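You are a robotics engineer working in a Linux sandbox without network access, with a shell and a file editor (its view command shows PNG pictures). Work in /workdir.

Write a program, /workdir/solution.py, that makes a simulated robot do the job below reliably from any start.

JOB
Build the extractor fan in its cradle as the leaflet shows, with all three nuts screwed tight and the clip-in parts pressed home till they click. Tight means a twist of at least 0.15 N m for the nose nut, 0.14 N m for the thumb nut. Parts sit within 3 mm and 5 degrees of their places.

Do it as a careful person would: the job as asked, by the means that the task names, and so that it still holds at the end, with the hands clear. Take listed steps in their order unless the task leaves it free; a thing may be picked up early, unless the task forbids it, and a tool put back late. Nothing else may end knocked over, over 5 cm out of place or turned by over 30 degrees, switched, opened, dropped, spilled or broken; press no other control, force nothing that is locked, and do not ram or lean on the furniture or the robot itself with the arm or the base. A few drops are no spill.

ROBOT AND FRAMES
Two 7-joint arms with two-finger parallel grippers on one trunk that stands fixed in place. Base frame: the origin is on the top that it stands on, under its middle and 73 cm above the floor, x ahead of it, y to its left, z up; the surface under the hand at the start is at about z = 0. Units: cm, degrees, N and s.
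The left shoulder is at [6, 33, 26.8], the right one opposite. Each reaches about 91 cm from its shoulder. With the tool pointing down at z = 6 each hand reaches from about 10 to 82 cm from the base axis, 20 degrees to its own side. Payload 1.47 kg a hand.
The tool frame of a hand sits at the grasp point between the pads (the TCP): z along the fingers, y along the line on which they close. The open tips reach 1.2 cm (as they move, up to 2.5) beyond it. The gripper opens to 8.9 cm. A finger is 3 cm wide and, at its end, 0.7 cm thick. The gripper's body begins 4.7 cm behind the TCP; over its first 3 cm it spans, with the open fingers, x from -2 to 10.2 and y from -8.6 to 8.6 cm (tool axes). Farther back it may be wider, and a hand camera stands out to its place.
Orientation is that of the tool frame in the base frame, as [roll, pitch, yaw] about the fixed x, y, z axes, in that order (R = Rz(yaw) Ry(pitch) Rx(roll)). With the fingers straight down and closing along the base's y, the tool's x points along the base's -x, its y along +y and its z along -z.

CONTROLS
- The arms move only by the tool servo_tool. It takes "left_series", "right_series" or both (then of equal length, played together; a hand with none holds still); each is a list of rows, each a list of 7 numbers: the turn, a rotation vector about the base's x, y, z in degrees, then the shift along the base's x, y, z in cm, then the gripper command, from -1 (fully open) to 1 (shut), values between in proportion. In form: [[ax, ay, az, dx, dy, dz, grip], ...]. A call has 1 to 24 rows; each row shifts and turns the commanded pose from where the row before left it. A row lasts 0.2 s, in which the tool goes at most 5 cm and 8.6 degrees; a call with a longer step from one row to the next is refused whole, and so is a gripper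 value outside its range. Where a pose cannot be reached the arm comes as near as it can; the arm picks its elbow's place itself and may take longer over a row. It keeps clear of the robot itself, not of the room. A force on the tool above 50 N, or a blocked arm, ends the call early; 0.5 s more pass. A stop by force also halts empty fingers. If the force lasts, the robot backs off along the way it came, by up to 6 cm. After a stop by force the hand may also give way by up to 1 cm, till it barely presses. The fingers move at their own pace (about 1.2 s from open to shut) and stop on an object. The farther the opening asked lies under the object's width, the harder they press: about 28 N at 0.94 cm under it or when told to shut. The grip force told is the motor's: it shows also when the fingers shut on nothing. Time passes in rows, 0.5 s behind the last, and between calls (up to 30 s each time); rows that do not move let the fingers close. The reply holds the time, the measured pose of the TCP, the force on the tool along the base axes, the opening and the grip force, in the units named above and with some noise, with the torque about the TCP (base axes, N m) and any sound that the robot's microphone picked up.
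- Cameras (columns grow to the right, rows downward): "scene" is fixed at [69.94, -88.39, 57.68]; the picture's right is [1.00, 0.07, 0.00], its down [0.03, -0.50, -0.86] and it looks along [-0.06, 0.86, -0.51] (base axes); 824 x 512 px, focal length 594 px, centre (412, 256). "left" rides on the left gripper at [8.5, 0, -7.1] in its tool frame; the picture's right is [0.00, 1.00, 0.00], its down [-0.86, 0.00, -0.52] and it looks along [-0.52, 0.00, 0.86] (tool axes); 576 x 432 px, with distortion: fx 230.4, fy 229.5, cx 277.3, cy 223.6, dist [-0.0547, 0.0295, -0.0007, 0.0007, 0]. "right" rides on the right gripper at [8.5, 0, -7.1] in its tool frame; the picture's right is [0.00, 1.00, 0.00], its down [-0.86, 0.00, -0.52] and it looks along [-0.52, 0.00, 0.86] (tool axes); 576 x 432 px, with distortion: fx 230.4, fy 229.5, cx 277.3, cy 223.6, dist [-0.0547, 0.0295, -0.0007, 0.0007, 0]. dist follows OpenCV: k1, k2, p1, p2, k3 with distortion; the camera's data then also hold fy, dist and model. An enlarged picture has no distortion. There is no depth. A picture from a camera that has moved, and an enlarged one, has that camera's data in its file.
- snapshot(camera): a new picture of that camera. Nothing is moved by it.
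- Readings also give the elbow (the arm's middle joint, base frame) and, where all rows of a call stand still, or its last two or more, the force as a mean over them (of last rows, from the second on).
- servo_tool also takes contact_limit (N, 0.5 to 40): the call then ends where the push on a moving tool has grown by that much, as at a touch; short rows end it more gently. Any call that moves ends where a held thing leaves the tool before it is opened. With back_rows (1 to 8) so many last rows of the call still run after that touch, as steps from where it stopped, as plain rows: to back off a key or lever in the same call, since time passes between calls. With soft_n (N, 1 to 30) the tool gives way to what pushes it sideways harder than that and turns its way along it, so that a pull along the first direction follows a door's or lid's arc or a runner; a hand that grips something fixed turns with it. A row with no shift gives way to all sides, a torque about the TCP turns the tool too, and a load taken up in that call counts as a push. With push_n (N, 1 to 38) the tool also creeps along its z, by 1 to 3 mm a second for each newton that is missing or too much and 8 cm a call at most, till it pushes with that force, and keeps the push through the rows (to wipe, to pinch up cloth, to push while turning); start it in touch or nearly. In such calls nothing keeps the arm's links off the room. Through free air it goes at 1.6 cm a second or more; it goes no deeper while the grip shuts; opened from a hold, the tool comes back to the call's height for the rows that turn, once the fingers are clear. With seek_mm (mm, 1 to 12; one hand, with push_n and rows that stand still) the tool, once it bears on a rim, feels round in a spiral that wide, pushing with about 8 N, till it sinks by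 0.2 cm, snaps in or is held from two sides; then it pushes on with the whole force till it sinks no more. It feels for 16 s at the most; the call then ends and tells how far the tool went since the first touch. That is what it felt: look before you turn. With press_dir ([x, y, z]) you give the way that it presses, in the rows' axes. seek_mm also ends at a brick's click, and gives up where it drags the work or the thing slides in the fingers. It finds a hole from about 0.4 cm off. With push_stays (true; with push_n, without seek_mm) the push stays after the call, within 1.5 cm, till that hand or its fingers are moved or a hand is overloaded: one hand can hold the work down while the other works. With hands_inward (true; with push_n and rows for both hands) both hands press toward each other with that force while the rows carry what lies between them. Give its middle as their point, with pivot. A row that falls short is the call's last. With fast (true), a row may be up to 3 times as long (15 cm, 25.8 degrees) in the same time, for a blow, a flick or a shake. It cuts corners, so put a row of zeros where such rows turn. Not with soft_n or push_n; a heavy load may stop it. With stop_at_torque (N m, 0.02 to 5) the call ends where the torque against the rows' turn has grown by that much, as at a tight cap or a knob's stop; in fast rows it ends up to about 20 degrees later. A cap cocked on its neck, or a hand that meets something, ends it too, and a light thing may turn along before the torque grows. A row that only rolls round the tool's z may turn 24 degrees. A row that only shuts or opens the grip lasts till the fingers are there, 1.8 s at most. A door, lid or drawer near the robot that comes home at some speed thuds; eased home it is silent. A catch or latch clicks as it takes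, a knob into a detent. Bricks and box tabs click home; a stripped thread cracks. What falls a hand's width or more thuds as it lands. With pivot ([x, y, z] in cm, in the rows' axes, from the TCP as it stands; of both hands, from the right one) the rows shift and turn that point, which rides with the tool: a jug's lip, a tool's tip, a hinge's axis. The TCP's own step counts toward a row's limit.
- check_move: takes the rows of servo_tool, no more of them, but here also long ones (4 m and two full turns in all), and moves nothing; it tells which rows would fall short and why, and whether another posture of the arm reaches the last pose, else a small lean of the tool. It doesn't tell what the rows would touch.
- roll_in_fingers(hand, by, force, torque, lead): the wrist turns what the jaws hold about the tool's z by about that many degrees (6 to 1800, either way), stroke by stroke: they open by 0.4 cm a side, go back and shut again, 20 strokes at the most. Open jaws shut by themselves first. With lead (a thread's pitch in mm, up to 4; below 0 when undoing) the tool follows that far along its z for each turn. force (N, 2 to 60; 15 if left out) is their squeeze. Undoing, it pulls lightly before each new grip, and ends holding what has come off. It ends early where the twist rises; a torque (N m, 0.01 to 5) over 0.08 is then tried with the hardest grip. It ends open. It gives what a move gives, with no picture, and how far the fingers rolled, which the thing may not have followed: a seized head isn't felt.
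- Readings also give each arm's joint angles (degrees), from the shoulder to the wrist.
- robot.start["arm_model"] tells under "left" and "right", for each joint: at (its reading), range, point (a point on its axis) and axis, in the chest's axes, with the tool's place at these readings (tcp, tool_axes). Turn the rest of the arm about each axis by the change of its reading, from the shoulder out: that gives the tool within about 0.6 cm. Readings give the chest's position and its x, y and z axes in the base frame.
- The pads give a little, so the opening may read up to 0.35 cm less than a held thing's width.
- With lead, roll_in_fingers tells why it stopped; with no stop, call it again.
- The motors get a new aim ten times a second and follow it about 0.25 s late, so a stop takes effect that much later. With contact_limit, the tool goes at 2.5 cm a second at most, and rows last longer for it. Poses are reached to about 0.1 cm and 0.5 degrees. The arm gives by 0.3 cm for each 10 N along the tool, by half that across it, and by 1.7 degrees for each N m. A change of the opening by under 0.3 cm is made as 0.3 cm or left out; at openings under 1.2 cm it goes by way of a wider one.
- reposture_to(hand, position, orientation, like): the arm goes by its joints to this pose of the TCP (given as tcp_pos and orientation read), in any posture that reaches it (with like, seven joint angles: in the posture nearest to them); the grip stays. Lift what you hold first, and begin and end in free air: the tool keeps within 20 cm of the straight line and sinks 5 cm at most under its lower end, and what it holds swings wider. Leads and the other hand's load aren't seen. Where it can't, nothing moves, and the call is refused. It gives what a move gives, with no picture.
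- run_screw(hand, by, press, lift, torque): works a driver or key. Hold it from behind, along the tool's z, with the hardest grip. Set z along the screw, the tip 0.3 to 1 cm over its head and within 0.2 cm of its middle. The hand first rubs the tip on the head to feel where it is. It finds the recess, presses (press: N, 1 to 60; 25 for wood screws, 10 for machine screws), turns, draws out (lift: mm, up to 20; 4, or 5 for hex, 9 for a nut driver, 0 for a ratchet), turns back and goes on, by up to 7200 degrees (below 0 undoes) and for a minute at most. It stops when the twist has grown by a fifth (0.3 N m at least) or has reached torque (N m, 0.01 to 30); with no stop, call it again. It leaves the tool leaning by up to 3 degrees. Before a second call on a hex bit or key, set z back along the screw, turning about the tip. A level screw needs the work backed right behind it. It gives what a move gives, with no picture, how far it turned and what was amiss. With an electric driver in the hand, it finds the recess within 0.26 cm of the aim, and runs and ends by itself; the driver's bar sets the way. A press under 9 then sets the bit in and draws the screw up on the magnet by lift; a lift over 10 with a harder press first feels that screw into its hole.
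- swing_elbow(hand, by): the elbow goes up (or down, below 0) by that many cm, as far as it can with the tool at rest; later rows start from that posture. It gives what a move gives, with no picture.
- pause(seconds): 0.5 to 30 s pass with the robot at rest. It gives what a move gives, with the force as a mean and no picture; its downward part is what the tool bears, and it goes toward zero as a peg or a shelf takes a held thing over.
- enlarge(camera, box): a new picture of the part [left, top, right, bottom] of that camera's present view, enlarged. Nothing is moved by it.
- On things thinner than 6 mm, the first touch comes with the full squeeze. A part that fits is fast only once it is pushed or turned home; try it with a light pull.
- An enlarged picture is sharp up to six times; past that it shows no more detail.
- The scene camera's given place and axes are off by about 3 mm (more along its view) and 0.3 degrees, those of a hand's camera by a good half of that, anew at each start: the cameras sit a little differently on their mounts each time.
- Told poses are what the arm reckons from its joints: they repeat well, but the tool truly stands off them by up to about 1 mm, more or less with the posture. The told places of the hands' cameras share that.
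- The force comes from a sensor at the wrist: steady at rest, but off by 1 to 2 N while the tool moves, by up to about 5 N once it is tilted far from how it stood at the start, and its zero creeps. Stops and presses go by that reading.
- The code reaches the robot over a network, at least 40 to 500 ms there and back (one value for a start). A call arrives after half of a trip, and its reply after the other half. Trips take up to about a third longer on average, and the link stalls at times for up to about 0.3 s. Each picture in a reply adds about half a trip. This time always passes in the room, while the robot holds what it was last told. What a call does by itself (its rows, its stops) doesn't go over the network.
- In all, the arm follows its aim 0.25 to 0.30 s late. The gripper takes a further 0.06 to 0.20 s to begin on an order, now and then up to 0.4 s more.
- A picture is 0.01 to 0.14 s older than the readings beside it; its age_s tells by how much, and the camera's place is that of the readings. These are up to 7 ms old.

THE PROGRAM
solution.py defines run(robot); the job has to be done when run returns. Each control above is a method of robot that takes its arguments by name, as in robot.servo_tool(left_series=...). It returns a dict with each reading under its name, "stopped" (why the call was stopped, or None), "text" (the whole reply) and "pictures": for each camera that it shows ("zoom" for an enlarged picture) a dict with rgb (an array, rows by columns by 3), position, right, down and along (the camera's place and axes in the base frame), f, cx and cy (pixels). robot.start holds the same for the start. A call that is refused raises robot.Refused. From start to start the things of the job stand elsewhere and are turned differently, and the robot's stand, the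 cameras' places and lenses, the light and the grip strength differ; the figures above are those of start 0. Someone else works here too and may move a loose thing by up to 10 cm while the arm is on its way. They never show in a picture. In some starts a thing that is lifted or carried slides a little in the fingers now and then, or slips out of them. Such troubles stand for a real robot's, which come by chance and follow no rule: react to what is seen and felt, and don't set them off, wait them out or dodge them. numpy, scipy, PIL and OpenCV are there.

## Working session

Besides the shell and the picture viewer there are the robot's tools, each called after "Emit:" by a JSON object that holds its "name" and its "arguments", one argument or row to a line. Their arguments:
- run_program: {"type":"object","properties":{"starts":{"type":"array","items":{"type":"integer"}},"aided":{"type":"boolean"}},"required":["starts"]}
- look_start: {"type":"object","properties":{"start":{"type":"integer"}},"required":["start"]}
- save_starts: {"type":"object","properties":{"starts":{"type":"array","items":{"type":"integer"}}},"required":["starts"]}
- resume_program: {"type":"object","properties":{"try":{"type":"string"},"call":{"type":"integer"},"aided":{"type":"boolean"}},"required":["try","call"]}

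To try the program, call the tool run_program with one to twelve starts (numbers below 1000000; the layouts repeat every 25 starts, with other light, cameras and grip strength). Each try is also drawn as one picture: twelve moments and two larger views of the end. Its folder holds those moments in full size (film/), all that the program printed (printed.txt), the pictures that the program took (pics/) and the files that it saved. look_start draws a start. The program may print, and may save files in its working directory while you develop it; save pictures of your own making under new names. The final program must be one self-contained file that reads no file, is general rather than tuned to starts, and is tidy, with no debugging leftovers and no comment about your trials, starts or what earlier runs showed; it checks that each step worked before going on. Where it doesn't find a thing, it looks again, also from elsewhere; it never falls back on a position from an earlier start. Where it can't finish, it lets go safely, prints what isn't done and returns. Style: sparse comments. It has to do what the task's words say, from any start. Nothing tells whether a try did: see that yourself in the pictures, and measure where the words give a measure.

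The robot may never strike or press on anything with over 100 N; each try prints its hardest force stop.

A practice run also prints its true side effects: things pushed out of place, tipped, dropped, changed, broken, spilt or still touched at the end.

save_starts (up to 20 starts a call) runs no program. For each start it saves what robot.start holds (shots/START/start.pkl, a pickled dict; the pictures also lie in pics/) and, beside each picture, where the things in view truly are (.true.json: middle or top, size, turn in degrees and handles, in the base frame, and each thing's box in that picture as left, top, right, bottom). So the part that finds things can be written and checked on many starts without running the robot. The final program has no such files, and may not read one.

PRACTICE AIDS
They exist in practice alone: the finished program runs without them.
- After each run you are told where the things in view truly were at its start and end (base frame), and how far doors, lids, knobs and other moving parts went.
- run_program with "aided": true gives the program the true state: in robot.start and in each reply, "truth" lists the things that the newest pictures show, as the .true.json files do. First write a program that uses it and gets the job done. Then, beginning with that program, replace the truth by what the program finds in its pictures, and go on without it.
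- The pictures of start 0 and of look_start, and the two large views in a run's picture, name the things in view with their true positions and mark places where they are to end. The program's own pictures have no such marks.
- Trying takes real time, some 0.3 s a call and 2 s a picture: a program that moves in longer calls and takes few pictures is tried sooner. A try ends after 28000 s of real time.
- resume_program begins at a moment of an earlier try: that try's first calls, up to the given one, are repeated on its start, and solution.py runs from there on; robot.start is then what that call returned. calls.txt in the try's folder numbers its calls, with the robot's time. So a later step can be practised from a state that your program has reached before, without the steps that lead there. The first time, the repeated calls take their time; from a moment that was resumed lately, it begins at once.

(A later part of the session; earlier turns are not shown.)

```bash
cd /workdir && cat src/g_plan.py
```

```text
# ---------------------------------------------------------------- grasps and places

class Grasp:
    """hold: the tool's pose in the part's frame. slack: how far each jaw stands off the part before and after."""

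    def __init__(self, hold, width, slack=0.5):
        self.hold, self.width, self.slack = hold, width, slack

    @property
    def opening(self):
        return self.width + 2 * self.slack


def grasp_at(tip, y, z, width):
    return Grasp(Pose(tip - z * tip_reach(width), np.c_[np.cross(y, z), y, z]), width)


def closings(kind, up):
    """The handles, each with a nearly level direction for the jaws and its width that way."""
    for handle, axes in kind.handles:
        ways = [sign * EYE[i] for i in axes for sign in (1, -1)]
        if kind.round:
            level = unit(np.cross(up + 1e-6 * X, Z))
            ways = [way for way in ways if way[2]] + [turn(Z, a) @ level for a in range(0, 360, 20)]
        yield from ((handle, way, 2 * handle.half[0] @ way ** 2) for way in ways if abs(way @ up) < 0.5)


def fitting_grasps(kind):
    narrowest = min(width for _, _, width in closings(kind, Z))
    return [grasp_at(handle.mid[0] * [1, 1, 0] + kind.tips * Z, y, -Z, width)
            for handle, y, width in closings(kind, Z) if width < narrowest + 1]


@lru_cache(None)
def moving_grasps(kind, up, new_up):
    """Grasps that take a part lying with one side up and can put it down with another side up, the best first."""
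    ups, found = unit(np.array([up, new_up])), []
    floors = (kind.body.corners @ ups.T).min(0) + 0.17
    for handle, y, width in closings(kind, ups[0]):
        a = X if abs(y[2]) > 0.5 else Z
        b = np.cross(y, a)
        ha, hb = handle.half[0] @ a ** 2, 0.4 if kind.round and a is Z else handle.half[0] @ b ** 2
        u, v = np.mgrid[-0.9:0.91:0.2, -0.9:0.91:0.2].reshape(2, -1, 1)
        face = handle.mid[0] + u * ha * a + v * hb * b
        for tilt in range(-55, 56, 5):
            z = turn(y, tilt) @ unit((ups[0] @ y) * y - ups[0])
            x = np.cross(y, z)
            if (ups @ x).min() < -0.6 or (ups @ z).max() > -0.55 or abs(ups[1] @ y) > 0.3:
                continue
            edge = np.abs(ups @ x) * 1.55 + np.abs(ups @ y) * (width / 2 + 1.2)
            for shift, back in product((0, -0.5, 0.5, -1, 1), (0, 0.3, 0.7)):
                start = handle.mid[0] + shift * x
                depth = min(((ups @ start - edge - floors) / -(ups @ z)).min(), ((face - start) @ z).max(), 1.2) - back
                pad = (np.abs((face - start) @ x) < 1.5) & ((face - start) @ z < depth)
                area = pad.mean() * 4 * ha * hb
                if area > 0.5:
                    lean = sum(angle(z, -way) for way in ups) + 15 * max(0, -(ups @ x).min())
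                    cost = lean + 40 / min(area, 4) + 12 * abs(shift) + 10 * back + 3 * width
                    found.append((cost, grasp_at(start + depth * z, y, z, width)))
    return [grasp for _, grasp in sorted(found, key=lambda f: f[0])]


def rest_side(kind, up):
    """The side that is up when the part has settled from this lean."""
    if kind.round and abs(up[2]) < 0.7:
        return unit(up * [1, 1, 0])
    return np.where(np.abs(up) == np.abs(up).max(), np.sign(up), 0)


def key(v):
    return tuple(np.round(v, 2) + 0.0)


class Planner:
    def __init__(self, bench, arms):
        self.bench, self.arms = bench, arms
        self.margin = 0.2
        self.taken = Blocks.spanning((-13, 8, -8, 8, 0, 5.3), *[span(1, 1, 0, 6.3, x, y) for x, y in STUDS]).at(bench.housing.pose)

    def scene(self, *without):
        return self.bench.obstacles(*without) + self.bench.bodies(*without).grown(self.margin)

    def hover(self, arm, tool):
        """A pose behind this one, from which the part can be looked at and approached."""
        poses = (tool.shifted(-back * tool.R[:, 2]) for back in (7, 5, 3.5))
        return next((pose for pose in poses if arm.solve(pose) is not None), None)

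    def workable(self, arm, kind, pose, grasp, scene, slacks=(0.6, 0.3)):
        """The grasp with as much slack as there is room for, or None where the arm cannot hold the part so."""
        tool = pose * grasp.hold
        if length(tool([0, 0, -24.5]) - arm.shoulder) > 73 or PALM.at(tool).clearance(scene) < 0.5:
            return None
        for slack in slacks:
            jaws = fingers(grasp.width + 2 * slack)
            if (jaws + fingers(grasp.width)).at(tool).clearance(scene) > 0.05 and \
                    (jaws + PALM).at(grasp.hold).clearance(kind.body) > 0.05:
                q = arm.solve(tool)
                if q is not None and self.hover(arm, tool) and arm.forearm(q).clearance(scene) > 1:
                    return Grasp(grasp.hold, grasp.width, slack)
                return None
        return None

    def seatings(self, arm, thing, seat, grasp):
        """The turns about its axis at which this arm can put the part on its seat, the handiest first."""
        scene, place, found = self.bench.obstacles(thing), self.bench.base(seat).pose * seat.pose, []
        for yaw in range(0, 360, 30 if seat.kind.round else seat.kind.spin):
            turned = Pose(R=turn(Z, yaw))
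            if self.workable(arm, seat.kind, place * turned, grasp, scene, [0.25]):
                found.append((abs(arm.solve(place * turned * grasp.hold)[6]), turned))
        return [turned for _, turned in sorted(found, key=lambda f: f[0])]

    def picks(self, kind, pose, grasps, scene):
        arms = sorted(self.arms, key=lambda arm: length(pose.p - arm.shoulder))
        for slack, grasp, arm in product((0.6, 0.3), grasps, arms):
            if roomy := self.workable(arm, kind, pose, grasp, scene, [slack]):
                yield arm, roomy

    def onward(self, thing, pose, seat, scene):
        """Picks that bring the part nearer its seat, each with the side that is up after it; None for the seat itself."""
        kind, up = thing.kind, pose.R[2]
        if up[2] > 0.997:
            for arm, grasp in self.picks(kind, pose, fitting_grasps(kind), scene):
                if self.seatings(arm, thing, seat, grasp):
                    yield arm, grasp, None
        elif kind in (SLAT, COVER) and abs(up[0]) > 0.7:
            side = np.sign(up[0]) * X
            grasps = [grasp_at(kind.middle + end * 3.6 * Y - side * (kind.body.half[0, 0] - 0.17), sign * Z, -side,
                               2 * kind.body.half[0, 2]) for end, sign in product((1, -1), (1, -1))]
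            yield from ((arm, grasp, Z) for arm, grasp in self.picks(kind, pose, grasps, scene))
        else:
            for side in [Z] if up[2] > -0.5 else [Y, -Y, X, -X]:
                grasps = moving_grasps(kind, key(up), key(side))[:150]
                yield from ((arm, grasp, side) for arm, grasp in self.picks(kind, pose, grasps, scene))

    def spots(self, thing):
        """Bare places on the mat, the roomy and near ones first."""
        bench, size = self.bench, min(thing.kind.radius, 2 if thing.kind is MOTOR else 99)
        grid = bench.mat.pose(np.mgrid[-14:14.1:1.0, -40:40.1:1.0, 0:1].reshape(3, -1).T)
        others = bench.bodies(thing) + self.taken
        room = np.minimum(others.distance(grid).min(1), others.distance(grid + 5.8 * Z).min(1)) - size
        room[length(grid - next((t.middle for t in bench.things if t.kind is FRAME and t.pose), 0)) < 9] = -9
        cost = 0.12 * length(grid - thing.middle) + 0.15 * np.abs(grid[:, 0] - 48) - np.minimum(room, 7)
        cost[(room < 0.5 - 0.3 * size) | (bench.off_mat(grid).max(1) > -min(size + 1.5, 8.5))] = np.inf
        for _ in range(25):
            i = cost.argmin()
            if cost[i] == np.inf:
                return
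            yield grid[i]
            cost[length(grid - grid[i]) < 5] = np.inf

    def places(self, arm, thing, grasp, side):
        """Poses on the mat, with that side up, at which this arm can put the part down."""
        kind, scene = thing.kind, self.scene(thing) + self.taken
        bodies = self.bench.bodies(thing) + self.taken
        level = turn(unit(np.cross(side + 1e-6 * X, Z)), angle(side, Z))
        now = Pose(R=thing.pose.R @ level.T).yaw
        for spot in self.spots(thing):
            for yaw in sorted(range(-180, 180, 30), key=abs):
                pose = self.bench.lowered(kind, centred(kind, spot, turn(Z, now + yaw) @ level))
                if kind.body.at(pose).clearance(bodies) > 1 and self.workable(arm, kind, pose, grasp, scene, [0.6]):
                    yield pose

    def relocations(self, thing, scene):
        up = thing.pose.R[2]
        side = rest_side(thing.kind, up)
        grasps = moving_grasps(thing.kind, key(up), key(side))[:400]
        return ((arm, grasp, side) for arm, grasp in self.picks(thing.kind, thing.pose, grasps, scene))

    def hand_overs(self, giver, taker):
        """The taker's grasp and the part's pose, with both hands leaning toward each other over the bench."""
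        kind, hold, scene = giver.held.kind, giver.grasp.hold, self.scene(giver.held)
        along, half = np.sign(hold.p[1]) * Y, kind.body.half[0]
        for height, x, y, yaw in product((14, 19, 25), (44, 50, 38), (8, 0, 16), (0, 180)):
            lean = turn(X, -45 * giver.sign) @ turn(Z, 90 + yaw) @ DOWN
            pose = centred(kind, np.array([x, y, height]), lean @ hold.R.T)
            z = np.sign(pose.R[1, 2]) * taker.sign * -Z
            for sign in (1, -1) if z[2] < 0 or kind is SLAT else ():
                grasp = grasp_at(kind.middle - 0.7 * along + z * (half[2] - 0.3), sign * X, z, 2 * half[0])
                hands = PALM.at(pose * hold), PALM.at(pose * grasp.hold)
                if hands[0].clearance(hands[1]) > 1 and self.workable(giver, kind, pose, giver.grasp, scene, [0.8]) and \
                        (roomy := self.workable(taker, kind, pose, grasp, scene, [0.8])):
                    yield roomy, pose

    def hemmed_in(self, thing):
        """Whether the finished fan would keep the hands from this part."""
        return thing.body.clearance(self.taken, 12) < 12 and not any(self.relocations(thing, self.scene(thing) + self.taken))

    def aside(self, thing, away_from):
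        for arm, grasp, side in islice(self.relocations(thing, self.scene(thing)), 4):
            for place in self.places(arm, thing, grasp, side):
                if thing.kind.body.at(place).clearance(away_from, 9) > 7:
                    return thing, arm, grasp, place
        return None

    def next_move(self, thing, seat):
        """(part, arm, grasp, place); a place of None is the seat. The part may be a neighbour that is in the way."""
        for self.margin in (0.25, 0.05):
            scene = self.scene(thing)
            for picks in (self.onward(thing, thing.pose, seat, scene), self.relocations(thing, scene)):
                for arm, grasp, side in islice(picks, 6):
                    if side is None:
                        return thing, arm, grasp, None
                    if abs(grasp.hold.R[:, 1] @ side) > 0.7:
                        return thing, arm, grasp, OTHER_HAND
                    for place in islice(self.places(arm, thing, grasp, side), 40):
                        if any(self.onward(thing, place, seat, scene)):
                            return thing, arm, grasp, place
            near = [t for t in self.bench.things if t.loose and t.pose and t is not thing]
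            for other in sorted(near, key=lambda t: t.body.clearance(thing.body, 9))[:3]:
                if other.body.clearance(thing.body, 9) < 6 and any(self.relocations(thing, self.scene(thing, other))):
                    if move := self.aside(other, thing.body):
                        return move
        return None


OTHER_HAND = 'other hand'
```

```bash
cd /workdir && cat src/h_hand.py src/i_build.py src/z_dev.txt
```

```text
# ---------------------------------------------------------------- finding, taking and putting down

class Handler(Worker):
    def __init__(self, robot):
        super().__init__(robot)
        self.planner = None

    def side_views(self, middle, radius, way):
        for yaw in (20, 200):
            eye = middle + (1 + radius / 10) * (16 * Z + 12 * turn(Z, yaw) @ way)
            yield self.view_from(eye, middle + CORNERS * radius * [1, 1, 0.5], margin=1)

    def locate(self, views):
        """Checks the loose parts that these pictures cover, and looks in them for those that are missing."""
        bench = self.bench
        loose = [thing for thing in bench.things if thing.loose]
        for thing in loose:
            if thing.pose and (near := nearest(views, thing.middle)):
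                if bench.refit(thing, thing.pose, near)[1] < 0.45:
                    thing.forget()
        for thing in loose:
            if not thing.pose:
                pose, score = bench.search(thing, views, thing.kind.rests)
                if 0.3 < score < 0.62:
                    close = list(self.side_views(pose(thing.kind.middle), thing.kind.radius + 2, Y))
                    pose, score = bench.search(thing, close, thing.kind.rests)
                thing.pose = pose if score > 0.55 else None
                note('found', thing.kind.name, round(score, 2), pose and show(pose))  # dev

    def survey(self, turned=0):
        views = [view for cell in self.cells() for view in self.scan(cell, turned)]
        self.locate(views)
        if not turned:
            self.bench.find_clutter(views)

    def find_missing(self):
        """Looks where missing parts were last seen, then all over the bench and from other sides."""
        def missing():
            return [thing for thing in self.bench.things if not thing.pose]
        for thing in missing():
            if thing.last_seen is not None and not thing.pose:
                self.locate(self.scan(thing.last_seen * [1, 1, 0] + MAT_HEIGHT * Z, 60))
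        for turned in (0, 90):
            if missing():
                self.survey(turned)

    def confirm(self, thing, views):
        """Brings a loose part's pose up to date from new pictures; tells whether it lay as believed."""
        pose, match = self.bench.refit(thing, thing.pose, views)
        note('  confirm', thing.kind.name, round(match, 2), show(pose), np.round(thing.pose.step_to(pose)[:3], 2))  # dev
        if match < 0.45:
            thing.forget()
            raise Trouble(f'the {thing.kind.name} is not where it was')
        if thing.views and not thing.flat:
            both, match = self.bench.refit(thing, thing.pose, thing.views + views, (0.2, 0.12, 0.08))
            pose = both if match > 0.6 else pose
        same = length(pose(thing.kind.middle) - thing.middle) < 0.5 and angle(pose.R[2], thing.pose.R[2]) < 8
        thing.pose = pose
        if thing.kind in MARKED:
            end = sum(marked_end(thing.kind, pose, view, self.bench.bodies(thing)) for view in views)
            note('  top', end)  # dev
            if end < 0:
                thing.flip()
            thing.top_known |= end != 0
            return same and end >= 0
        if thing.kind is SLAT and pose.R[2, 2] < -0.1:
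            thing.flip()
        return same

    def inspect(self, thing):
        """A closer look at a part that leans, or whose top is not yet known."""
        axis, views = thing.pose.R[:, 2], []
        if thing.flat and (thing.top_known or thing.kind not in MARKED) or thing.views:
            return
        way = unit(axis * [1, 1, 0]) if abs(axis[2]) < 0.7 else Y
        for view in self.side_views(thing.middle, thing.kind.radius, way):
            views.append(view)
        self.confirm(thing, views)
        thing.views = views

    def check_grip(self, arm):
        if abs(arm.gap + 0.1 - arm.grasp.width) > 0.35:
            raise Trouble(f'the {arm.held.kind.name} is not between the jaws')

    def take(self, arm, thing, grasp):
        """From just behind the grasp pose: closes in, shuts the jaws, and notes how the part then sits in them."""
        tool = thing.pose * grasp.hold
        arm.move(tool.shifted(-2.5 * tool.R[:, 2]), contact_limit=8)
        if not arm.move(tool, 0.5, contact_limit=5):
            if length(arm.pose.p - tool.p) > 0.35:
                arm.shift(-4 * tool.R[:, 2])
                thing.forget()
                raise Trouble(f'the jaws met something on their way to the {thing.kind.name}')
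            arm.shift(0.1 * Z)
        elif length(arm.pose.p - tool.p) > 0.12:
            arm.move(tool, contact_limit=5)
        arm.set_gap(0)
        hold, y = thing.pose.inv() * arm.pose, grasp.hold.R[:, 1]
        hold = hold.nudged(np.r_[y * (y @ (grasp.hold.p - hold.p)), np.cross(hold.R[:, 1], y)])
        arm.held, arm.grasp, thing.views = thing, Grasp(hold, grasp.width, grasp.slack), []
        note('  took', thing.kind.name, arm.side, round(arm.gap, 2), round(grasp.width, 2))  # dev
        self.check_grip(arm)

    def pick(self, arm, thing, grasp):
        arm.set_gap(grasp.opening)
        self.go(arm, self.planner.hover(arm, thing.pose * grasp.hold))
        if not self.confirm(thing, [arm.look(thing.body.corners, 1.0)]):
            return False
        self.take(arm, thing, grasp)
        hand, others = self.hand(arm), self.bench.bodies(thing)
        way = max((Z, -arm.pose.R[:, 2]), key=lambda way: min(
            hand.at(arm.pose.shifted(k * way)).clearance(others, 0.1) for k in (1, 2.5, 4)))
        arm.shift(4 * way, 1.0, contact_limit=12)
        self.check_grip(arm)
        return True

    def check_hold(self, arm, view):
        """Fits the held part in a picture of its own hand: as it was taken, or as having slid down in the jaws."""
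        self.check_grip(arm)
        thing, tool = arm.held, arm.pose
        shape, believed, axes = thing.kind.shape, tool * arm.grasp.hold.inv(), tool.R.T
        lever = tool([0, 0, 1.8]) - believed.p
        pose, match = fit(shape, slide(shape, believed, [view], 0.25, plane=axes[:2] * [[1], [0.6]]), [view], (0.15, 0.1, 0.06),
                          belief([0.15, 0.1, 0.01], [0.5, 0.5, 0.7], tool.R, lever), anchor=believed)
        slid = []
        for spin in np.outer([0, -0.15, 0.15, -0.35, 0.35] if match < 0.6 else [0], axes[1]):
            start = believed.nudged(np.r_[np.cross(lever, spin) - 0.5 * Z, spin])
            slid.append(fit(shape, slide(shape, start, [view], 0.9, plane=np.array([0.15 * axes[1], Z])), [view], (0.3, 0.2, 0.15, 0.1, 0.06),
                            belief([0.02, 0.1, 0.5], [1.5, 5, 1], tool.R, lever)))
        other, better = max(slid, key=lambda f: f[1])
        step = believed.step_to(other)
        note('  hold', round(match, 2), held_step(believed, pose, tool), '| slid', round(better, 2), held_step(believed, other, tool))  # dev
        if better > match + 0.08 and (abs(step[2]) > 0.25 or np.degrees(length(step[3:])) * thing.kind.radius > 8):
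            pose, match = other, better
        keep(view, 'hold', thing.kind, pose)  # dev
        if match > 0.35:
            arm.grasp.hold = pose.inv() * tool
        thing.pose = tool * arm.grasp.hold.inv()

    def let_go(self, arm, slack):
        thing = arm.held
        thing.pose = arm.pose * arm.grasp.hold.inv()
        arm.set_gap(arm.grasp.width + 2 * slack)
        arm.held = None
        arm.withdraw(self.planner.hover(arm, arm.pose) or arm.pose.shifted(-4 * arm.pose.R[:, 2]))
        return thing

    def put_down(self, arm, place):
        thing, planned = arm.held, place * arm.grasp.hold
        self.go(arm, self.reachable(arm, planned, planned.p[2] + 3) or planned)
        self.check_hold(arm, arm.look((arm.pose * arm.grasp.hold.inv())(thing.kind.body.corners)))
        tool = place * arm.grasp.hold
        if arm.solve(tool) is None or PALM.at(tool).clearance(self.bench.obstacles(thing)) < 0.2:
            tool = planned
        if not arm.move(tool.shifted(0.6 * Z), contact_limit=5) and arm.pose.p[2] > tool.p[2] + 1:
            self.planner.taken += thing.kind.body.at(place)
            arm.shift(5 * Z)
            raise Trouble('the spot is not bare')
        arm.move(tool.shifted(-0.6 * Z), 0.15, contact_limit=3)
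        note('  down', np.round(arm.pose.p - tool.p, 2))  # dev
        self.let_go(arm, 0.6)
        thing.pose = self.bench.levelled(thing.kind, thing.pose) or thing.pose
        self.confirm(thing, [arm.look(thing.body.corners, 1.0)])

    def put_down_anyhow(self, arm):
        thing = arm.held
        thing.pose = arm.pose * arm.grasp.hold.inv()
        for side in (Z, rest_side(thing.kind, thing.pose.R[2])):
            for place in self.planner.places(arm, thing, arm.grasp, side):
                return self.put_down(arm, place)
        upright = turn(Z, 150 * arm.sign) @ DOWN @ arm.grasp.hold.R.T
        return self.put_down(arm, self.bench.lowered(thing.kind, centred(thing.kind, next(self.planner.spots(thing)), upright)))

    def hand_over(self, giver):
        """Passes a long part that lay on its side to the other hand, which takes it from its top."""
        taker, thing = self.other(giver), giver.held
        kind, hold = thing.kind, giver.grasp.hold
        for grasp, pose in self.planner.hand_overs(giver, taker):
            self.go(giver, pose * hold)
            self.check_hold(giver, giver.look((giver.pose * hold.inv())(kind.body.corners)))
            taker.set_gap(grasp.opening)
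            tool = thing.pose * grasp.hold
            self.travel(taker, tool.shifted(-7 * tool.R[:, 2]), self.hand(giver).at(giver.pose))
            view = taker.look(thing.body.corners)
            seen, match = fit(kind.shape, thing.pose, [view], (0.4, 0.3, 0.2, 0.1), belief(0.15, 1),
                              (fingers(giver.gap) + PALM).at(giver.pose))
            note('  hand-over', round(match, 2), np.round(thing.pose.step_to(seen)[:3], 2))  # dev
            keep(view, 'over', kind, seen)  # dev
            thing.pose = seen if match > 0.45 else thing.pose
            self.take(taker, thing, grasp)
            self.let_go(giver, 0.8)
            if taker.grasp.hold.R[2, 2] > 0:
                taker.grasp.hold = centred(kind, kind.middle, turn(Y, 180)) * taker.grasp.hold
            return self.put_down_anyhow(taker)
        raise Trouble(f'the hands cannot meet to turn the {kind.name}')

    def shift_part(self, thing, arm, grasp, place):
        if self.pick(arm, thing, grasp):
            self.hand_over(arm) if place is OTHER_HAND else self.put_down(arm, place)


# ---------------------------------------------------------------- putting together

class Builder(Handler):
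    def __init__(self, robot):
        super().__init__(robot)
        self.todo = list(SEATS)

    def sight_base(self, seat, views, pose=None, depth=0.1):
        """Where this hand sees the part that bears the seat."""
        base = self.bench.base(seat)
        seen, match = fit(base.kind.shape, pose or base.pose, views, (0.3, 0.2, 0.12, 0.08, 0.06),
                          belief([0.15, 0.15, depth], [0.15, 0.15, 0.4]), self.bench.bodies(base))
        note('  base', round(match, 2), np.round((seen * seat.pose).p - (base.pose * seat.pose).p, 2), np.round(np.degrees(base.pose.step_to(seen)[3:]), 2))  # dev
        keep(views[-1], 'base', base.kind, seen, self.bench.bodies(base))  # dev
        return seen if match > 0.35 else pose or base.pose

    def insert(self, arm, seat):
        """Brings the held part past the mouth of its seat, and gives its place as this hand sees it."""
        thing, base = arm.held, self.bench.base(seat)
        offset = seat.pose * self.planner.seatings(arm, thing, seat, arm.grasp)[0]

        def tool(height):
            return (seen * offset).shifted(height * Z) * arm.grasp.hold

        def height():
            return arm.pose.p[2] - tool(0).p[2]

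        def inside():
            return height() < max(seat.entry - 0.3, seat.entry / 2) or self.link.clicks > clicks

        def close_up():
            points = np.r_[(arm.pose * arm.grasp.hold.inv())(thing.kind.body.corners), (seen * offset)(thing.kind.body.corners)]
            return arm.look(points, 1.0)
        seen, clicks = base.pose, self.link.clicks
        self.go(arm, self.reachable(arm, tool(seat.clear + 1.5), 0) or tool(seat.clear + 0.5))
        view = close_up()
        self.check_hold(arm, view)
        wide = arm.look(base.body.corners)
        seen = self.sight_base(seat, [wide, view])
        if PALM.at(tool(0)).clearance(self.bench.obstacles(thing)) < 0.2 or arm.solve(tool(0)) is None or \
                fingers(arm.gap).at(tool(0)).clearance(self.bench.bodies(thing)) < -0.15:
            raise Trouble(f'the {thing.kind.name} has slid too far in the jaws')
        arm.move(tool(seat.clear + 0.4))
        for attempt in range(6):
            if not arm.move(tool(seat.entry + 0.25), 0.5, contact_limit=6) and height() > seat.entry + 0.5:
                break
            arm.settle(tool(seat.entry + 0.25))
            arm.shift(-(seat.entry + 0.4) * Z, 0.15, contact_limit=4)
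            note('  lowered', round(height(), 2), 'of', seat.entry, np.round((arm.pose.p - tool(0).p)[:2], 2))  # dev
            self.check_grip(arm)
            touch = height()
            if not inside() and seat.fix == 'click':
                self.push(arm, 1.0, 10)
                note('  firmer', round(height(), 2), np.round((arm.pose.p - tool(0).p)[:2], 2))  # dev
            if not inside() and attempt > 1:
                arm.servo([STILL] * 2, push_n=10, seek_mm=attempt)
                note('  sought', round(height(), 2), np.round((arm.pose.p - tool(0).p)[:2], 2))  # dev
            if inside():
                return seen * offset
            # On the rim the part's height is known, so a picture gives the sideways error alone.
            arm.grasp.hold = arm.grasp.hold.shifted(np.clip(touch + 0.05 - seat.entry, -0.3, 0.3) * Z)
            arm.shift(0.3 * Z)
            view = close_up()
            self.check_hold(arm, view)
            seen = self.sight_base(seat, [view], seen, 0.01)
        arm.move(tool(seat.clear + 1.5))
        raise Trouble(f'the {thing.kind.name} does not go in')

    def push(self, arm, depth, force):
        arm.shift(-depth * Z, 0.1, contact_limit=force)
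        note('  pushed', force, np.round(arm.pose.p, 2), arm.read('ft_force'))  # dev

    def press(self, arm, thing):
        """Presses a part home with the fingertips."""
        gap = 2.0 if thing.kind is HOOD else 0.0
        tool = Pose([*thing.middle[:2], thing.body.corners[:, 2].max() + tip_reach(gap)], arm.pose.R)
        arm.set_gap(gap)
        arm.move(tool.shifted(1.2 * Z))
        self.push(arm, 2.8, 40)
        arm.withdraw(tool.shifted(6 * Z))

    def screw(self, arm, place):
        """Runs a nut down in long strokes, then tightens it with the hardest grip."""
        arm.shift(-0.1 * Z)
        for _ in range(16):
            rows = int((arm.sign * arm.read('joint angles')[6] + 120) // 20)
            free = arm.servo([[0, 0, -20, 0, 0, -0.1 / 18]] * rows, stop_at_torque=0.1)
            note('  stroke', rows, np.round((arm.pose * arm.grasp.hold.inv()).p - place.p, 2), arm.read('ft_force'), arm.read('wrist_torque'))  # dev
            self.check_grip(arm)
            if not free:
                break
            centre = arm.pose.p - [0, 0, 0.02]
            arm.set_gap(arm.grasp.width + 0.8)
            arm.servo([[0, 0, 24, 0, 0, 0]] * int((120 - arm.sign * arm.read('joint angles')[6]) // 24))
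            arm.settle(Pose([*place.p[:2], centre[2]], turn(Z, Pose(R=arm.pose.R @ DOWN).yaw) @ DOWN))
            arm.set_gap(0)
        reply = self.link.call('roll_in_fingers', hand=arm.side, by=360, force=15, torque=0.25, lead=1.0)
        note('  roll', np.round((arm.pose * arm.grasp.hold.inv()).p - place.p, 2))  # dev

    def verify(self, arm, thing, place):
        """Whether a picture shows the part at its place."""
        view = arm.look(thing.kind.body.at(place).corners, 1.0)
        pose, match = fit(thing.kind.shape, place, [view], (0.4, 0.25, 0.15, 0.08), belief([0.05, 0.05, 0.4], [2, 2, 2]),
                          self.bench.bodies(thing))
        error = place.step_to(pose)
        note('  verify', round(match, 2), np.round(error[:3], 2), np.round(np.degrees(error[3:]), 1))  # dev
        keep(view, 'verify', thing.kind, pose, self.bench.bodies(thing))  # dev
        return match > 0.35 and length(error[:3]) < 0.25 and angle(pose.R[:, 2], Z) < 4

    def fasten(self, arm, seat):
        clicks = self.link.clicks
        place = self.insert(arm, seat)
        if seat.fix == 'screw':
            self.screw(arm, place)
        else:
            self.push(arm, seat.entry + 0.8, 22 if seat.fix == 'click' else 8)
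        thing = self.let_go(arm, 0.25)
        thing.pose = place
        self.verify(arm, thing, place)
        if seat.fix == 'click' and self.link.clicks == clicks:
            self.press(arm, thing)
            self.verify(arm, thing, place)
        thing.loose = False

    def mount(self, seat):
        for _ in range(10):
            things = [t for t in self.bench.things if t.kind is seat.kind and t.loose and t.pose]
            if not things:
                raise Trouble(f'the {seat.kind.name} is not to be seen')
            thing = min(things, key=lambda t: t.pose.tilt // 10 * 100 + t.middle[0] * (-1 if seat.pose.p[0] > 6 else 1))
            self.inspect(thing)
            move = self.planner.next_move(thing, seat)
            if not move:
                raise Trouble(f'no hand gets at the {seat.kind.name}')
            part, arm, grasp, place = move
            note(f"t={self.link.reply['time_s']:.0f}", part.kind.name, arm.side, 'slack', grasp.slack, 'lean', round(angle((part.pose * grasp.hold).R[:, 2], -Z)), '->', show(place) if isinstance(place, Pose) else place)  # dev
            if place is not None:
                self.shift_part(*move)
            elif self.pick(arm, thing, grasp):
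                return self.fasten(arm, seat)
        raise Trouble(f'the {seat.kind.name} cannot be brought to its seat')

    def recover(self):
        for arm in self.arms:
            if arm.held and abs(arm.gap + 0.1 - arm.grasp.width) > 0.35:
                self.let_go(arm, 0.6).forget()
            elif arm.held:
                self.put_down_anyhow(arm)
        self.find_missing()

    def build(self):
        if not self.planner:
            self.find_station()
            self.planner = Planner(self.bench, self.arms)
            self.survey()
        while self.todo:
            checkpoint(self)  # dev
            seat = self.todo[0]
            for attempt in range(4):
                try:
                    self.recover()
                    if seat.kind is COVER:
                        self.clear_surroundings()
                    self.mount(seat)
                    break
                except Trouble as trouble:
                    note('TROUBLE', trouble)  # dev
                    if attempt == 3:
                        raise
            self.todo.pop(0)

    def clear_surroundings(self):
        """Moves aside what the fan would shield from the hands once it is taller."""
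        for thing in self.bench.things:
            if thing.loose and thing.pose and thing.kind not in (COVER, FRAME) and self.planner.hemmed_in(thing):
                if move := self.planner.aside(thing, self.planner.taken):
                    self.shift_part(*move)


def run(robot):
    builder = Builder(robot)
    builder = resumed(builder)  # dev
    try:
        builder.build()
    except Trouble as trouble:
        print(f'Stopped: {trouble}. Not fitted:', ', '.join(seat.kind.name for seat in builder.todo))
    for arm in builder.arms:
        builder.park(arm)


# ---- dev hooks
import pickle, time, sys, os, json
np.set_printoptions(precision=2, suppress=True, linewidth=170)
CFG = json.load(open('/workdir/dev/cfg.json')) if os.path.exists('/workdir/dev/cfg.json') else {}
def show(p): return f"{np.round(p.p,2)} {np.round(Rotation.from_matrix(p.R).as_euler('xyz',degrees=True),1)}"
LOG = open('log.txt', 'w'); CALLS = [0]; KEPT = [0]
def note(*a, level=1):
    if level <= 1: print(*a, file=LOG, flush=True)
def note_call(name, arguments, reply, heard):
    CALLS[0] += 1
    s = reply.get('stopped')
    if s and name != 'enlarge' and 'as much as was asked' not in s and 'amount asked' not in s: note('    stopped:', name, s[:130])
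    if heard: note('   ', heard)
def held_step(a, b, tool):
    g = a.local(tool([0, 0, 1.8]))
    return f"{np.round((b(g)-a(g))@tool.R,2)} {np.round(np.degrees(turn_between(a.R,b.R))@tool.R,1)}"
def keep(view, what, kind, pose, others=Blocks()):
    im = view.image.astype(np.uint8)[:, :, ::-1].copy()
    P, N, d, _, w = view.edges(kind.shape, pose, 0.08, others)
    for p, ww in zip(view.project(P), w):
        cv2.circle(im, (int(round(p[0]*16)), int(round(p[1]*16))), 20, (0, 255, 0) if ww > 0.4 else (0, 0, 255), -1, cv2.LINE_AA, 4)
    KEPT[0] += 1; cv2.imwrite(f'k{KEPT[0]:03d}_{what}_{kind.name.split()[-1]}.jpg', im, [1, 80])
    LOG.write(f'  [k{KEPT[0]}]\n') if CFG.get('marks') else 0
def pack(v): return dict(rgb=v.image.astype(np.uint8), position=v.cam.p, right=v.cam.R[:,0], down=v.cam.R[:,1], along=v.cam.R[:,2], f=v.f[0], fy=v.f[1], cx=v.centre[0]+.5, cy=v.centre[1]+.5, hand=(v.hand.mid, v.hand.half, v.hand.axes))
def checkpoint(b):
    P = lambda p: p and (p.p, p.R)
    B = lambda k: (k.mid, k.half, k.axes)
    start = b.link.robot.start
    state = dict(n=len(SEATS)-len(b.todo), calls=CALLS[0], housing=P(b.bench.housing.pose), clutter=B(b.bench.clutter),
                 things=[(P(t.pose), t.loose, t.top_known) for t in b.bench.things],
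                 arms=[(a.offset, P(a.skew), a.command) for a in b.arms],
                 start=FIRST[0] or {k: v for k, v in start.items()})
    pickle.dump(state, open(f"ck{state['n']:02d}.pkl", 'wb'))
    note(f"== step {state['n']} {b.todo[0].kind.name} call {CALLS[0]} t={b.link.reply['time_s']:.0f}")
    if state['n'] >= CFG.get('stop', 99): raise Trouble('dev stop')
FIRST = [None]
_Builder = Builder
def Builder(robot):
    return _Builder(robot) if robot.start['time_s'] < 1 else robot
def resumed(b):
    if isinstance(b, _Builder): return b
    robot = b; state = pickle.load(open(CFG['resume'], 'rb'))
    class Proxy:
        start = state['start']
        def __getattr__(self, k): return getattr(robot, k)
    b = _Builder(Proxy()); FIRST[0] = state['start']; CALLS[0] = state['calls']
    b.link.reply = {**state['start'], **robot.start}
    b.link.call('pause', seconds=0.5)
    b.bench.housing.pose = Pose(*state['housing']); b.bench.mat.pose = b.bench.housing.pose * MAT_UNDER_HOUSING
    b.bench.clutter = Blocks(*state['clutter'])
    for t, (p, loose, top) in zip(b.bench.things, state['things']): t.pose, t.loose, t.top_known = p and Pose(*p), loose, top
    for a, (o, s, c) in zip(b.arms, state['arms']): a.offset, a.skew, a.command = o, Pose(*s), c
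    b.planner = Planner(b.bench, b.arms); b.todo = SEATS[state['n']:]
    return b
```

```bash
cd /workdir && cat src/c_vision.py src/d_bench.py
```

```text
# ---------------------------------------------------------------- vision

# Ranges of (blueness, greenness, brightness) against the mat's colour in the same picture.
TONES = {
    'white': ((-0.58, -0.22), (-0.1, 0.1), (0.35, 9)),
    'dark': ((-0.58, -0.2), (-0.1, 0.1), (-9, 0.35)),
    'chrome': ((-0.72, -0.2), (-0.1, 0.12), (-0.2, 9)),
    'orange': ((-9, -1.05), (-0.2, 0.27), (-0.6, 9)),
    'yellow': ((-9, -1.0), (0.27, 9), (-9, 9)),
    'red': ((-9, -0.6), (-9, -0.2), (-9, 9)),
    'green': ((-0.7, 9), (0.25, 9), (-9, 9)),
    'blue': ((0.17, 9), (-0.3, 0.08), (-9, 9)),
    'grey': ((-0.63, -0.25), (-0.1, 0.1), (-0.3, 9)),
}


def hues(rgb):
    r, g, b = np.moveaxis(np.log(rgb + 8), -1, 0)
    return np.stack([b - r, g - (r + b) / 2, (r + g + b) / 3], -1)


class View:
    """A picture, with the place of its camera and the blocks of the hand that stand in it."""

    def __init__(self, picture, hand=Blocks()):
        self.image = picture['rgb'].astype(np.float32)
        self.size = np.array(self.image.shape[1::-1])
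        axes = np.array([picture[k] for k in ('right', 'down', 'along')], float).T
        self.cam = Pose(picture['position'], Rotation.from_matrix(axes).as_matrix())
        self.f = np.array([picture['f'], picture.get('fy') or picture['f']])
        self.centre = np.array([picture['cx'], picture['cy']]) - 0.5
        self.dist = picture.get('dist')
        self.hand = hand
        self.mat = np.array([0.45, 0.0, 4.5])
        pixels = hues(self.image[::6, ::6]).reshape(-1, 3)
        for _ in range(3):
            alike = (np.abs(pixels - self.mat) < [0.17, 0.1, 1.0]).all(1)
            if alike.mean() > 0.03:
                self.mat = np.median(pixels[alike], 0)

    def project(self, points):
        q = self.cam.local(points)
        xy = q[..., :2] / np.maximum(q[..., 2:], 0.5)
        if self.dist is not None:
            k1, k2, p1, p2, _ = self.dist
            x, y = xy[..., 0], xy[..., 1]
            r2 = x * x + y * y
            g = 1 + k1 * r2 + k2 * r2 * r2
            xy = np.stack([x * g + 2 * p1 * x * y + p2 * (r2 + 2 * x * x),
                           y * g + 2 * p2 * x * y + p1 * (r2 + 2 * y * y)], -1)
        return xy * self.f + self.centre

    def pixel(self, point):
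        return self.cam.local(point)[2] / self.f[0]

    def shows(self, points, others=Blocks()):
        uv = self.project(points)
        return ((uv > 4) & (uv < self.size - 5)).all(-1) & ~(self.hand + others).hide(self.cam.p, points)

    def colours(self, points):
        uv = np.atleast_3d(self.project(points).astype(np.float32).T).T
        return cv2.remap(self.image, uv, None, cv2.INTER_LINEAR, borderMode=cv2.BORDER_REPLICATE).reshape(points.shape)

    def tone(self, name, points):
        """From 0 to 1: how well the picture's colour at these points fits the tone."""
        low, high = np.transpose(TONES[name])
        hue = hues(self.colours(points)) - self.mat
        return np.clip(np.minimum(hue - low, high - hue) / [0.12, 0.08, 0.2] + 0.5, 0, 1).min(-1)

    def unexplained(self, points, known):
        """Which points of a map fall on picture that neither the hand nor a known thing covers."""
        mask = np.ones(self.image.shape[:2], np.uint8)
        for corners in (self.hand + known).grown(0.1).corners.reshape(-1, 8, 3):
            if self.cam.local(corners)[:, 2].min() > 1:
                cv2.fillConvexPoly(mask, cv2.convexHull(np.round(self.project(corners)).astype(np.int32)), 0)
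        return cv2.remap(mask, self.project(points).astype(np.float32), None, cv2.INTER_NEAREST) > 0

    def profiles(self, shape, pose, reach, others):
        """Edge points in view, their normals, and the picture's contrast at distances s along those."""
        point, normal, along = shape.seen_from(pose.local(self.cam.p))
        shown = self.shows(pose(point), others)
        P, N, T = pose(point[shown]), normal[shown] @ pose.R.T, along[shown] @ pose.R.T
        if len(P) < 4:
            return P[:0], N[:0], np.arange(5.0), np.zeros((0, 5)), 1.0
        pixel = self.pixel(P.mean(0))
        ds = max(0.6 * pixel, reach / 10)
        n = max(4, int(np.ceil(reach / ds))) + 2
        line = P[:, None] + N[:, None] * (np.arange(-n, n + 1) * ds)[:, None]
        colour = sum(self.colours(line + T[:, None] * k * pixel) for k in (-1.5, 0, 1.5)) / 3
        slope = length(colour[:, 3:] + colour[:, 2:-1] - colour[:, 1:-2] - colour[:, :-3])
        return P, N, (np.arange(2 * n - 2) - n + 1.5) * ds, slope / (colour.mean((1, 2))[:, None] + 25), pixel

    def edges(self, shape, pose, reach, others):
        """Edge points in view, their normals, how far along those the picture shows the edge, weight and match."""
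        P, N, s, slope, pixel = self.profiles(shape, pose, reach, others)
        inner = slope[:, 1:-1]
        peak = (inner >= slope[:, 2:]) & (inner > slope[:, :-2])
        k = (np.minimum(inner, 0.5 + 0.1 * inner) * np.exp(-(s[1:-1] / s[-1]) ** 2) * peak).argmax(1)
        a, b, c = (slope[np.arange(len(P)), k + i] for i in range(3))
        offset = s[k + 1] + (s[1] - s[0]) * np.clip(0.5 * (a - c) / np.minimum(a - 2 * b + c, -1e-6), -0.5, 0.5)
        clear = np.clip((b - 0.04) / 0.15, 0, 1) * peak.any(1)
        weight = clear / (1 + (offset / (0.4 * reach + 0.5 * pixel)) ** 2) ** 2 / (0.04 + pixel) ** 2
        return P, N, offset, weight, clear * np.exp(-0.5 * (offset / (0.03 + 0.5 * pixel + 0.15 * reach)) ** 2)


def belief(shift, tilt, R=EYE, lever=0 * Z):
    """Information matrix for a pose that is known to these spreads (cm, degrees) along the axes R, at the lever's end."""
    axes = np.kron(np.eye(2), R.T) @ np.block([[EYE, np.cross(EYE, lever).T], [0 * EYE, EYE]])
    return axes.T @ np.diag(np.r_[np.ones(3) * shift, np.radians(np.ones(3) * tilt)] ** -2.0) @ axes


def slide(shape, pose, views, reach, others=Blocks(), plane=EYE[:2]):
    """Tries all shifts within reach in a plane and takes the one that puts the most contrast under the edges."""
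    steps = np.array([(a, b) for a, b in product(range(-10, 11), repeat=2) if a * a + b * b <= 104])
    shifts, votes = steps @ plane * reach / 10, 0
    for view in views:
        _, N, s, slope, _ = view.profiles(shape, pose, reach, others)
        k = np.clip(np.round((N @ shifts.T - s[0]) / (s[1] - s[0])), 0, len(s) - 1).astype(int)
        votes = votes + np.take_along_axis(np.tanh(slope / 0.4), k, 1).sum(0)
    return pose.shifted(shifts[np.argmax(votes * (1 - 0.005 * length(steps)))])


def fit(shape, pose, views, reaches, prior, others=Blocks(), anchor=None):
    """Draws a shape's edges onto the edges in the pictures. Gives the pose and the share of its edges that match."""
    anchor = anchor or pose
    for reach in reaches:
        H, g, match = prior.copy(), prior @ pose.step_to(anchor), []
        for view in views:
            P, N, offset, weight, matching = view.edges(shape, pose, reach, others)
            J = np.c_[N, np.cross(P - pose.p, N)]
            # Blur and glare make a thing look a little larger or smaller; that must not pass for distance.
            swell = weight @ J / (weight.sum() + (0.01 + 0.5 * view.pixel(pose.p)) ** -2)
            H, g, match = H + ((J - swell).T * weight) @ J, g + ((J - swell).T * weight) @ offset, match + list(matching)
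        pose = pose.nudged(np.linalg.solve(H, g))
    return pose, sum(match) / (len(match) + 5)


def fit_camera(pose, views, others):
    """From views of the housing with the hand turned different ways: its pose, and how the camera sits askew."""
    told, skew = [view.cam for view in views], np.zeros(6)
    level = Pose([*pose.p[:2], PLATE_HEIGHT], turn(Z, pose.yaw))
    prior = block_diag(belief([1, 1, 0.01], [0.3, 0.3, 5]), belief(0.2, 0.2))
    pose = slide(HOUSING.shape, level, views, 1.2, others)
    for reach in (0.6, 0.6, 0.5, 0.4, 0.3, 0.3, 0.2, 0.12, 0.08, 0.08):
        H, g = prior.copy(), prior @ np.r_[pose.step_to(level), -skew]
        for view in views:
            P, N, offset, weight, _ = view.edges(HOUSING.shape, pose, reach, others)
            J = np.c_[N, np.cross(P - pose.p, N), -N @ view.cam.R, -np.cross(P - view.cam.p, N) @ view.cam.R]
            H, g = H + (J.T * weight) @ J, g + (J.T * weight) @ offset
        step = np.linalg.solve(H, g)
        pose, skew = pose.nudged(step[:6]), skew + step[6:]
        for view, cam in zip(views, told):
            view.cam = cam * Pose().nudged(skew)
    return pose, Pose().nudged(skew)


def marked_end(kind, pose, view, others):
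    """1 where the screws, or the capacitor's print, show the pose's z to be the top, -1 the other way, 0 unseen."""
    hx, hy, hz = kind.handles[0][0].half[0]
    if kind is CAPACITOR:
        a, z = np.meshgrid(np.radians(np.arange(0, 360, 3)), np.arange(-0.6, 0.61, 0.03))
        out = np.stack([np.cos(a), np.sin(a), 0 * a], -1)
        points = pose(hx * out + (hz + z)[..., None] * Z)
        seen = view.shows(points, others) & (((out @ pose.R.T) * unit(view.cam.p - points)).sum(-1) > 0.35)
        red = view.colours(points)[..., 0]
        ink = seen.all(0) & (red < 0.75 * np.percentile(red, 75, axis=0))
        offset = z[ink].mean() if ink.sum() > 15 else 0
        return int(np.sign(offset)) if abs(offset) > 0.1 else 0
    for end in (1, -1):
        face = pose(np.stack(np.broadcast_arrays(np.linspace(-0.85, 0.85, 41)[:, None] * hx,
                                                 np.linspace(-0.5, 0.5, 9) * hy, hz + end * hz), -1))
        if angle(view.cam.p - face[20, 4], end * pose.R[:, 2]) < 68 and view.shows(face, others).mean() > 0.8:
            blueness = hues(view.colours(face))[..., 0]
            screws = (blueness < np.percentile(blueness, 70) - 0.35).mean()
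            return end if screws > 0.1 else -end if screws < 0.03 else 0
    return 0


# ---------------------------------------------------------------- what lies where

class Thing:
    def __init__(self, kind):
        self.kind, self.pose, self.last_seen = kind, None, None
        self.loose, self.top_known, self.views = True, False, []

    @property
    def body(self):
        return self.kind.body.at(self.pose)

    @property
    def middle(self):
        return self.pose(self.kind.middle)

    @property
    def flat(self):
        up = np.abs(self.pose.R[2])
        return up.max() > 0.997 or self.kind.round and up[2] < 0.07

    def forget(self):
        self.last_seen = self.middle if self.pose else self.last_seen
        self.pose, self.top_known, self.views = None, False, []

    def flip(self):
        self.pose = centred(self.kind, self.middle, self.pose.R @ turn(Y, 180))


def centred(kind, middle, R):
    return Pose(middle - R @ kind.middle, R)


def nearest(views, point):
    return sorted((view for view in views if view.shows(point)), key=lambda view: length(view.cam.p - point))[:3]


class Bench:
    CELL = 0.25
    MAP = np.stack(np.meshgrid(np.arange(16, 80, CELL), np.arange(-64, 50, CELL), 0.0, indexing='ij'), -1)[:, :, 0]

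    def __init__(self):
        self.housing, self.mat = Thing(HOUSING), Thing(MAT)
        self.things = [Thing(kind) for kind in KIT]
        self.clutter = Blocks()

    def bodies(self, *without):
        known = [t.body for t in [self.housing] + self.things if t.pose and t not in without]
        return sum(known, CRADLE.at(self.housing.pose) if self.housing.pose else Blocks())

    def base(self, seat):
        return next((t for t in self.things if t.kind is seat.base), self.housing)

    def around(self, thing, pose):
        others = self.bodies(thing)
        return others[others.distance(pose(thing.kind.middle)) < thing.kind.radius + 12]

    def obstacles(self, *without):
        table = Blocks.spanning((-50, 150, -150, 150, -50, self.mat.pose.p[2] - MAT_HEIGHT))
        return self.bodies(*without) + self.clutter + self.mat.body + table

    def off_mat(self, points):
        """How far points lie beyond the mat's edges, along its x and y; below 0 within."""
        return np.abs(self.mat.pose.local(points))[..., :2] - MAT.body.half[0, :2]

    def ground(self, points, margin=0.0):
        return self.mat.pose.p[2] - MAT_HEIGHT * (self.off_mat(points).max(-1) > margin)

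    def lowered(self, kind, pose):
        points = kind.shape.underside(pose)
        return pose.shifted((self.ground(points) - points[:, 2]).max() * Z)

    def levelled(self, kind, pose):
        """The nearest pose that lies flat on the mat or the table, if this one nearly does."""
        up, middle = pose.R[2], pose(kind.middle)
        face = np.round(up / np.abs(up).max() * 0.51) if kind.spin or abs(up[2]) > 0.7 else unit(up * [1, 1, 0])
        flat = centred(kind, middle, turn(unit(np.cross(pose.R @ face, Z)), angle(up, face)) @ pose.R)
        drop = self.ground(middle, 0.3) - kind.shape.underside(flat)[:, 2].min()
        return flat.shifted(drop * Z) if abs(drop) < 0.6 and angle(up, face) < 20 else None

    def refit(self, thing, pose, views, reaches=(0.5, 0.3, 0.2, 0.12, 0.08)):
        """Fits a loose thing, as lying flat where the pictures allow that."""
        kind, others = thing.kind, self.around(thing, pose)
        free, match = fit(kind.shape, pose, views, reaches, belief([1, 1, 0.3], [10, 10, 20]), others)
        flat = self.levelled(kind, free)
        if flat:
            flat, flat_match = fit(kind.shape, flat, views, reaches[-3:], belief([1, 1, 0.03], [0.1, 0.1, 20]), others)
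            propped = (np.abs(self.off_mat(flat(kind.middle)).max()) < kind.radius
                       or kind.body.at(flat).clearance(others) < 0.1)
            if flat_match > (0.92 if propped else 0.75) * match:
                return flat, flat_match
        return free, match

    def tone_map(self, tone, views, height, known):
        points = self.MAP + np.asarray(height)[..., None] * Z
        total, count = np.zeros((2,) + points.shape[:2], np.float32)
        for view in views:
            seen = view.unexplained(points, known)
            if seen.any():
                part = np.ix_(seen.any(1), seen.any(0))
                total[part] += view.tone(tone, points[part]) * seen[part]
                count += seen
        return (total + 0.003) / (count + 0.01)

    def outlines(self, tones, body, yaws, margin=3):
        """How well the body's outline from above, at the best of these turns, fits a patch at each place of the map."""
        n = int(length(body.corners[:, :2]).max() / self.CELL) + margin + 2
        grid = np.stack(np.meshgrid(*[np.arange(-n, n + 1) * self.CELL] * 2, -20.0, indexing='ij'), -1)[:, :, 0]
        scores = []
        for yaw in yaws:
            inside = body.around(yaw).hide(1e5 * Z, grid).astype(np.float32)
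            ring = cv2.dilate(inside, np.ones((2 * margin + 1,) * 2)) - inside
            scores.append(cv2.filter2D(tones, -1, inside / inside.sum() - ring / ring.sum()))
        return np.max(scores, 0), yaws[np.argmax(scores, 0)]

    def candidates(self, kind, rest, views, known, floor, most):
        """Places and turns at which the kind, lying so on the floor, fits a patch of its tone."""
        body = kind.body.at(centred(kind, 0 * Z, rest))
        rise = -body.corners[:, 2].min()
        level = floor + rise + (body[:1].corners[:, 2].max() if kind.radius > 6.2 else 0.3 * min(rise, 1.5))
        tones = self.tone_map(kind.tone, views, level, known)
        if kind is MOTOR:
            tones = np.maximum(tones, self.tone_map('orange', views, level, known))
        period = (kind.spin or 1) if rest is UPRIGHT or rest is UPTURNED else 180
        yaws = np.arange(0, period, np.clip(40 / kind.radius, 5, 22.5))
        best, yaw = self.outlines(tones, body, yaws)
        for _ in range(most):
            i = np.unravel_index(best.argmax(), best.shape)
            if best[i] < 0.15:
                return
            yield best[i], self.MAP[i] + (floor + rise + 0 * best)[i] * Z, yaw[i], yaws
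            best[length(self.MAP - self.MAP[i]) < min(kind.radius, 2.5)] = 0

    def find_clutter(self, views):
        """The leaflet, a board that leans back from the front of its foot, and the cloth beside it."""
        table, known = self.mat.pose.p[2] - MAT_HEIGHT, self.bodies()
        near = self.mat.pose.local(self.MAP)[..., 0] < -MAT.body.half[0, 0] - 0.5
        foot = Blocks.spanning((-6, 0, -21, 21, 0, 1))
        best, yaw = self.outlines(self.tone_map('grey', views, table, known) * near, foot, np.arange(-16, 17.0), 4)
        i = np.unravel_index(best.argmax(), best.shape)
        board = Blocks.spanning((-8, 0.4, -21.5, 21.5, 0, 33)).at(Pose(R=turn(Y, -38)))
        self.clutter = board.at(Pose(self.MAP[i] + table * Z, turn(Z, yaw[i])))
        cloth = ((self.tone_map('yellow', views, table + 1, known) > 0.45) & near).astype(np.uint8)
        cloth = cv2.morphologyEx(cv2.morphologyEx(cloth, cv2.MORPH_CLOSE, np.ones((3, 3))), cv2.MORPH_OPEN, np.ones((13, 13)))
        x, y, _ = self.MAP[cloth > 0].T
        for row in np.unique(x // 2):
            band = y[x // 2 == row]
            self.clutter += Blocks.spanning((2 * row, 2 * row + 2, band.min(), band.max(), table, table + 4.5))

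    def find_housing(self, views):
        results = []
        for _, middle, yaw, _ in self.candidates(HOUSING, UPRIGHT, views, Blocks(), PLATE_HEIGHT - 5.8, 4):
            for back in (0, 180):
                pose = slide(HOUSING.shape, centred(HOUSING, middle, turn(Z, yaw + back)), views, 2.5)
                results.append(fit(HOUSING.shape, pose, views, (0.8, 0.6, 0.4, 0.3), belief([2, 2, 0.05], [0.3, 0.3, 5])))
        return max(results, key=lambda r: r[1], default=(None, 0))

    def guesses(self, kind, rest, middle, yaw, yaws):
        """Poses to start a fit from: flat, and leaning where the mat's edge is near."""
        if kind.radius > 8 or kind is SLAT:
            yaws = [yaw, yaw + 90][:1 + (kind is FRAME)]
        poses = [centred(kind, middle, turn(Z, a) @ rest) for a in yaws]
        beyond = self.off_mat(middle)
        if -1 < beyond.max() < kind.radius:
            side = beyond.argmax()
            out = self.mat.pose.R[:, side] * np.sign(self.mat.pose.local(middle)[side])
            for pose in list(poses):
                own = [way for way in np.r_[pose.R.T, -pose.R.T] if 0.6 < way @ out < 0.97 and 0 < kind.spin]
                poses += [self.lowered(kind, centred(kind, middle, turn(np.cross(Z, way), lean) @ pose.R))
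                          for way in [out] + own for lean in ((12,) if kind.spin % 90 or kind.radius > 6 else (15, 30, 45))]
        return poses

    def likeliest(self, thing, poses, views, reach):
        kind, others = thing.kind, self.around(thing, poses[0])
        poses = [slide(kind.shape, pose, views, reach, others) for pose in poses]
        for reaches, keep in (((0.4, 0.3), 6), ((0.3, 0.2), 2)):
            fits = [fit(kind.shape, pose, views, reaches, belief([1, 1, 0.2], [5, 5, 15]), others) for pose in poses]
            poses = [pose for pose, _ in sorted(fits, key=lambda f: -f[1])[:keep]]
        return max((self.refit(thing, pose, views, (0.3, 0.2, 0.15, 0.1)) for pose in poses), key=lambda f: f[1])

    def search(self, thing, views, rests):
        """The pose in which the pictures show this thing best, with a score from 0 to 1."""
        kind, results = thing.kind, [(None, 0)]
        for rest in rests:
            for tone, middle, yaw, yaws in self.candidates(kind, rest, views, self.bodies(thing), self.ground(self.MAP), 3):
                near = nearest(views, middle)
                pose, match = self.likeliest(thing, self.guesses(kind, rest, middle, yaw, yaws), near, min(kind.radius / 2, 2))
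                while 0.4 < match < 0.78:
                    shaken = [centred(kind, pose(kind.middle), turn(axis, 12) @ pose.R) for axis in np.r_[EYE, -EYE]]
                    other, better = self.likeliest(thing, shaken, near, 0.6)
                    if better < match + 0.02:
                        break
                    pose, match = other, better
                results.append((pose, match * min(1, 0.6 + tone) * (1 if rest is rests[0] or kind is SLAT else 0.88)))
                note('   ', kind.name, round(float(tone), 2), round(match, 2), show(pose), level=2)  # dev
                if results[-1][1] > 0.8:
                    return results[-1]
        return max(results, key=lambda r: r[1])
```

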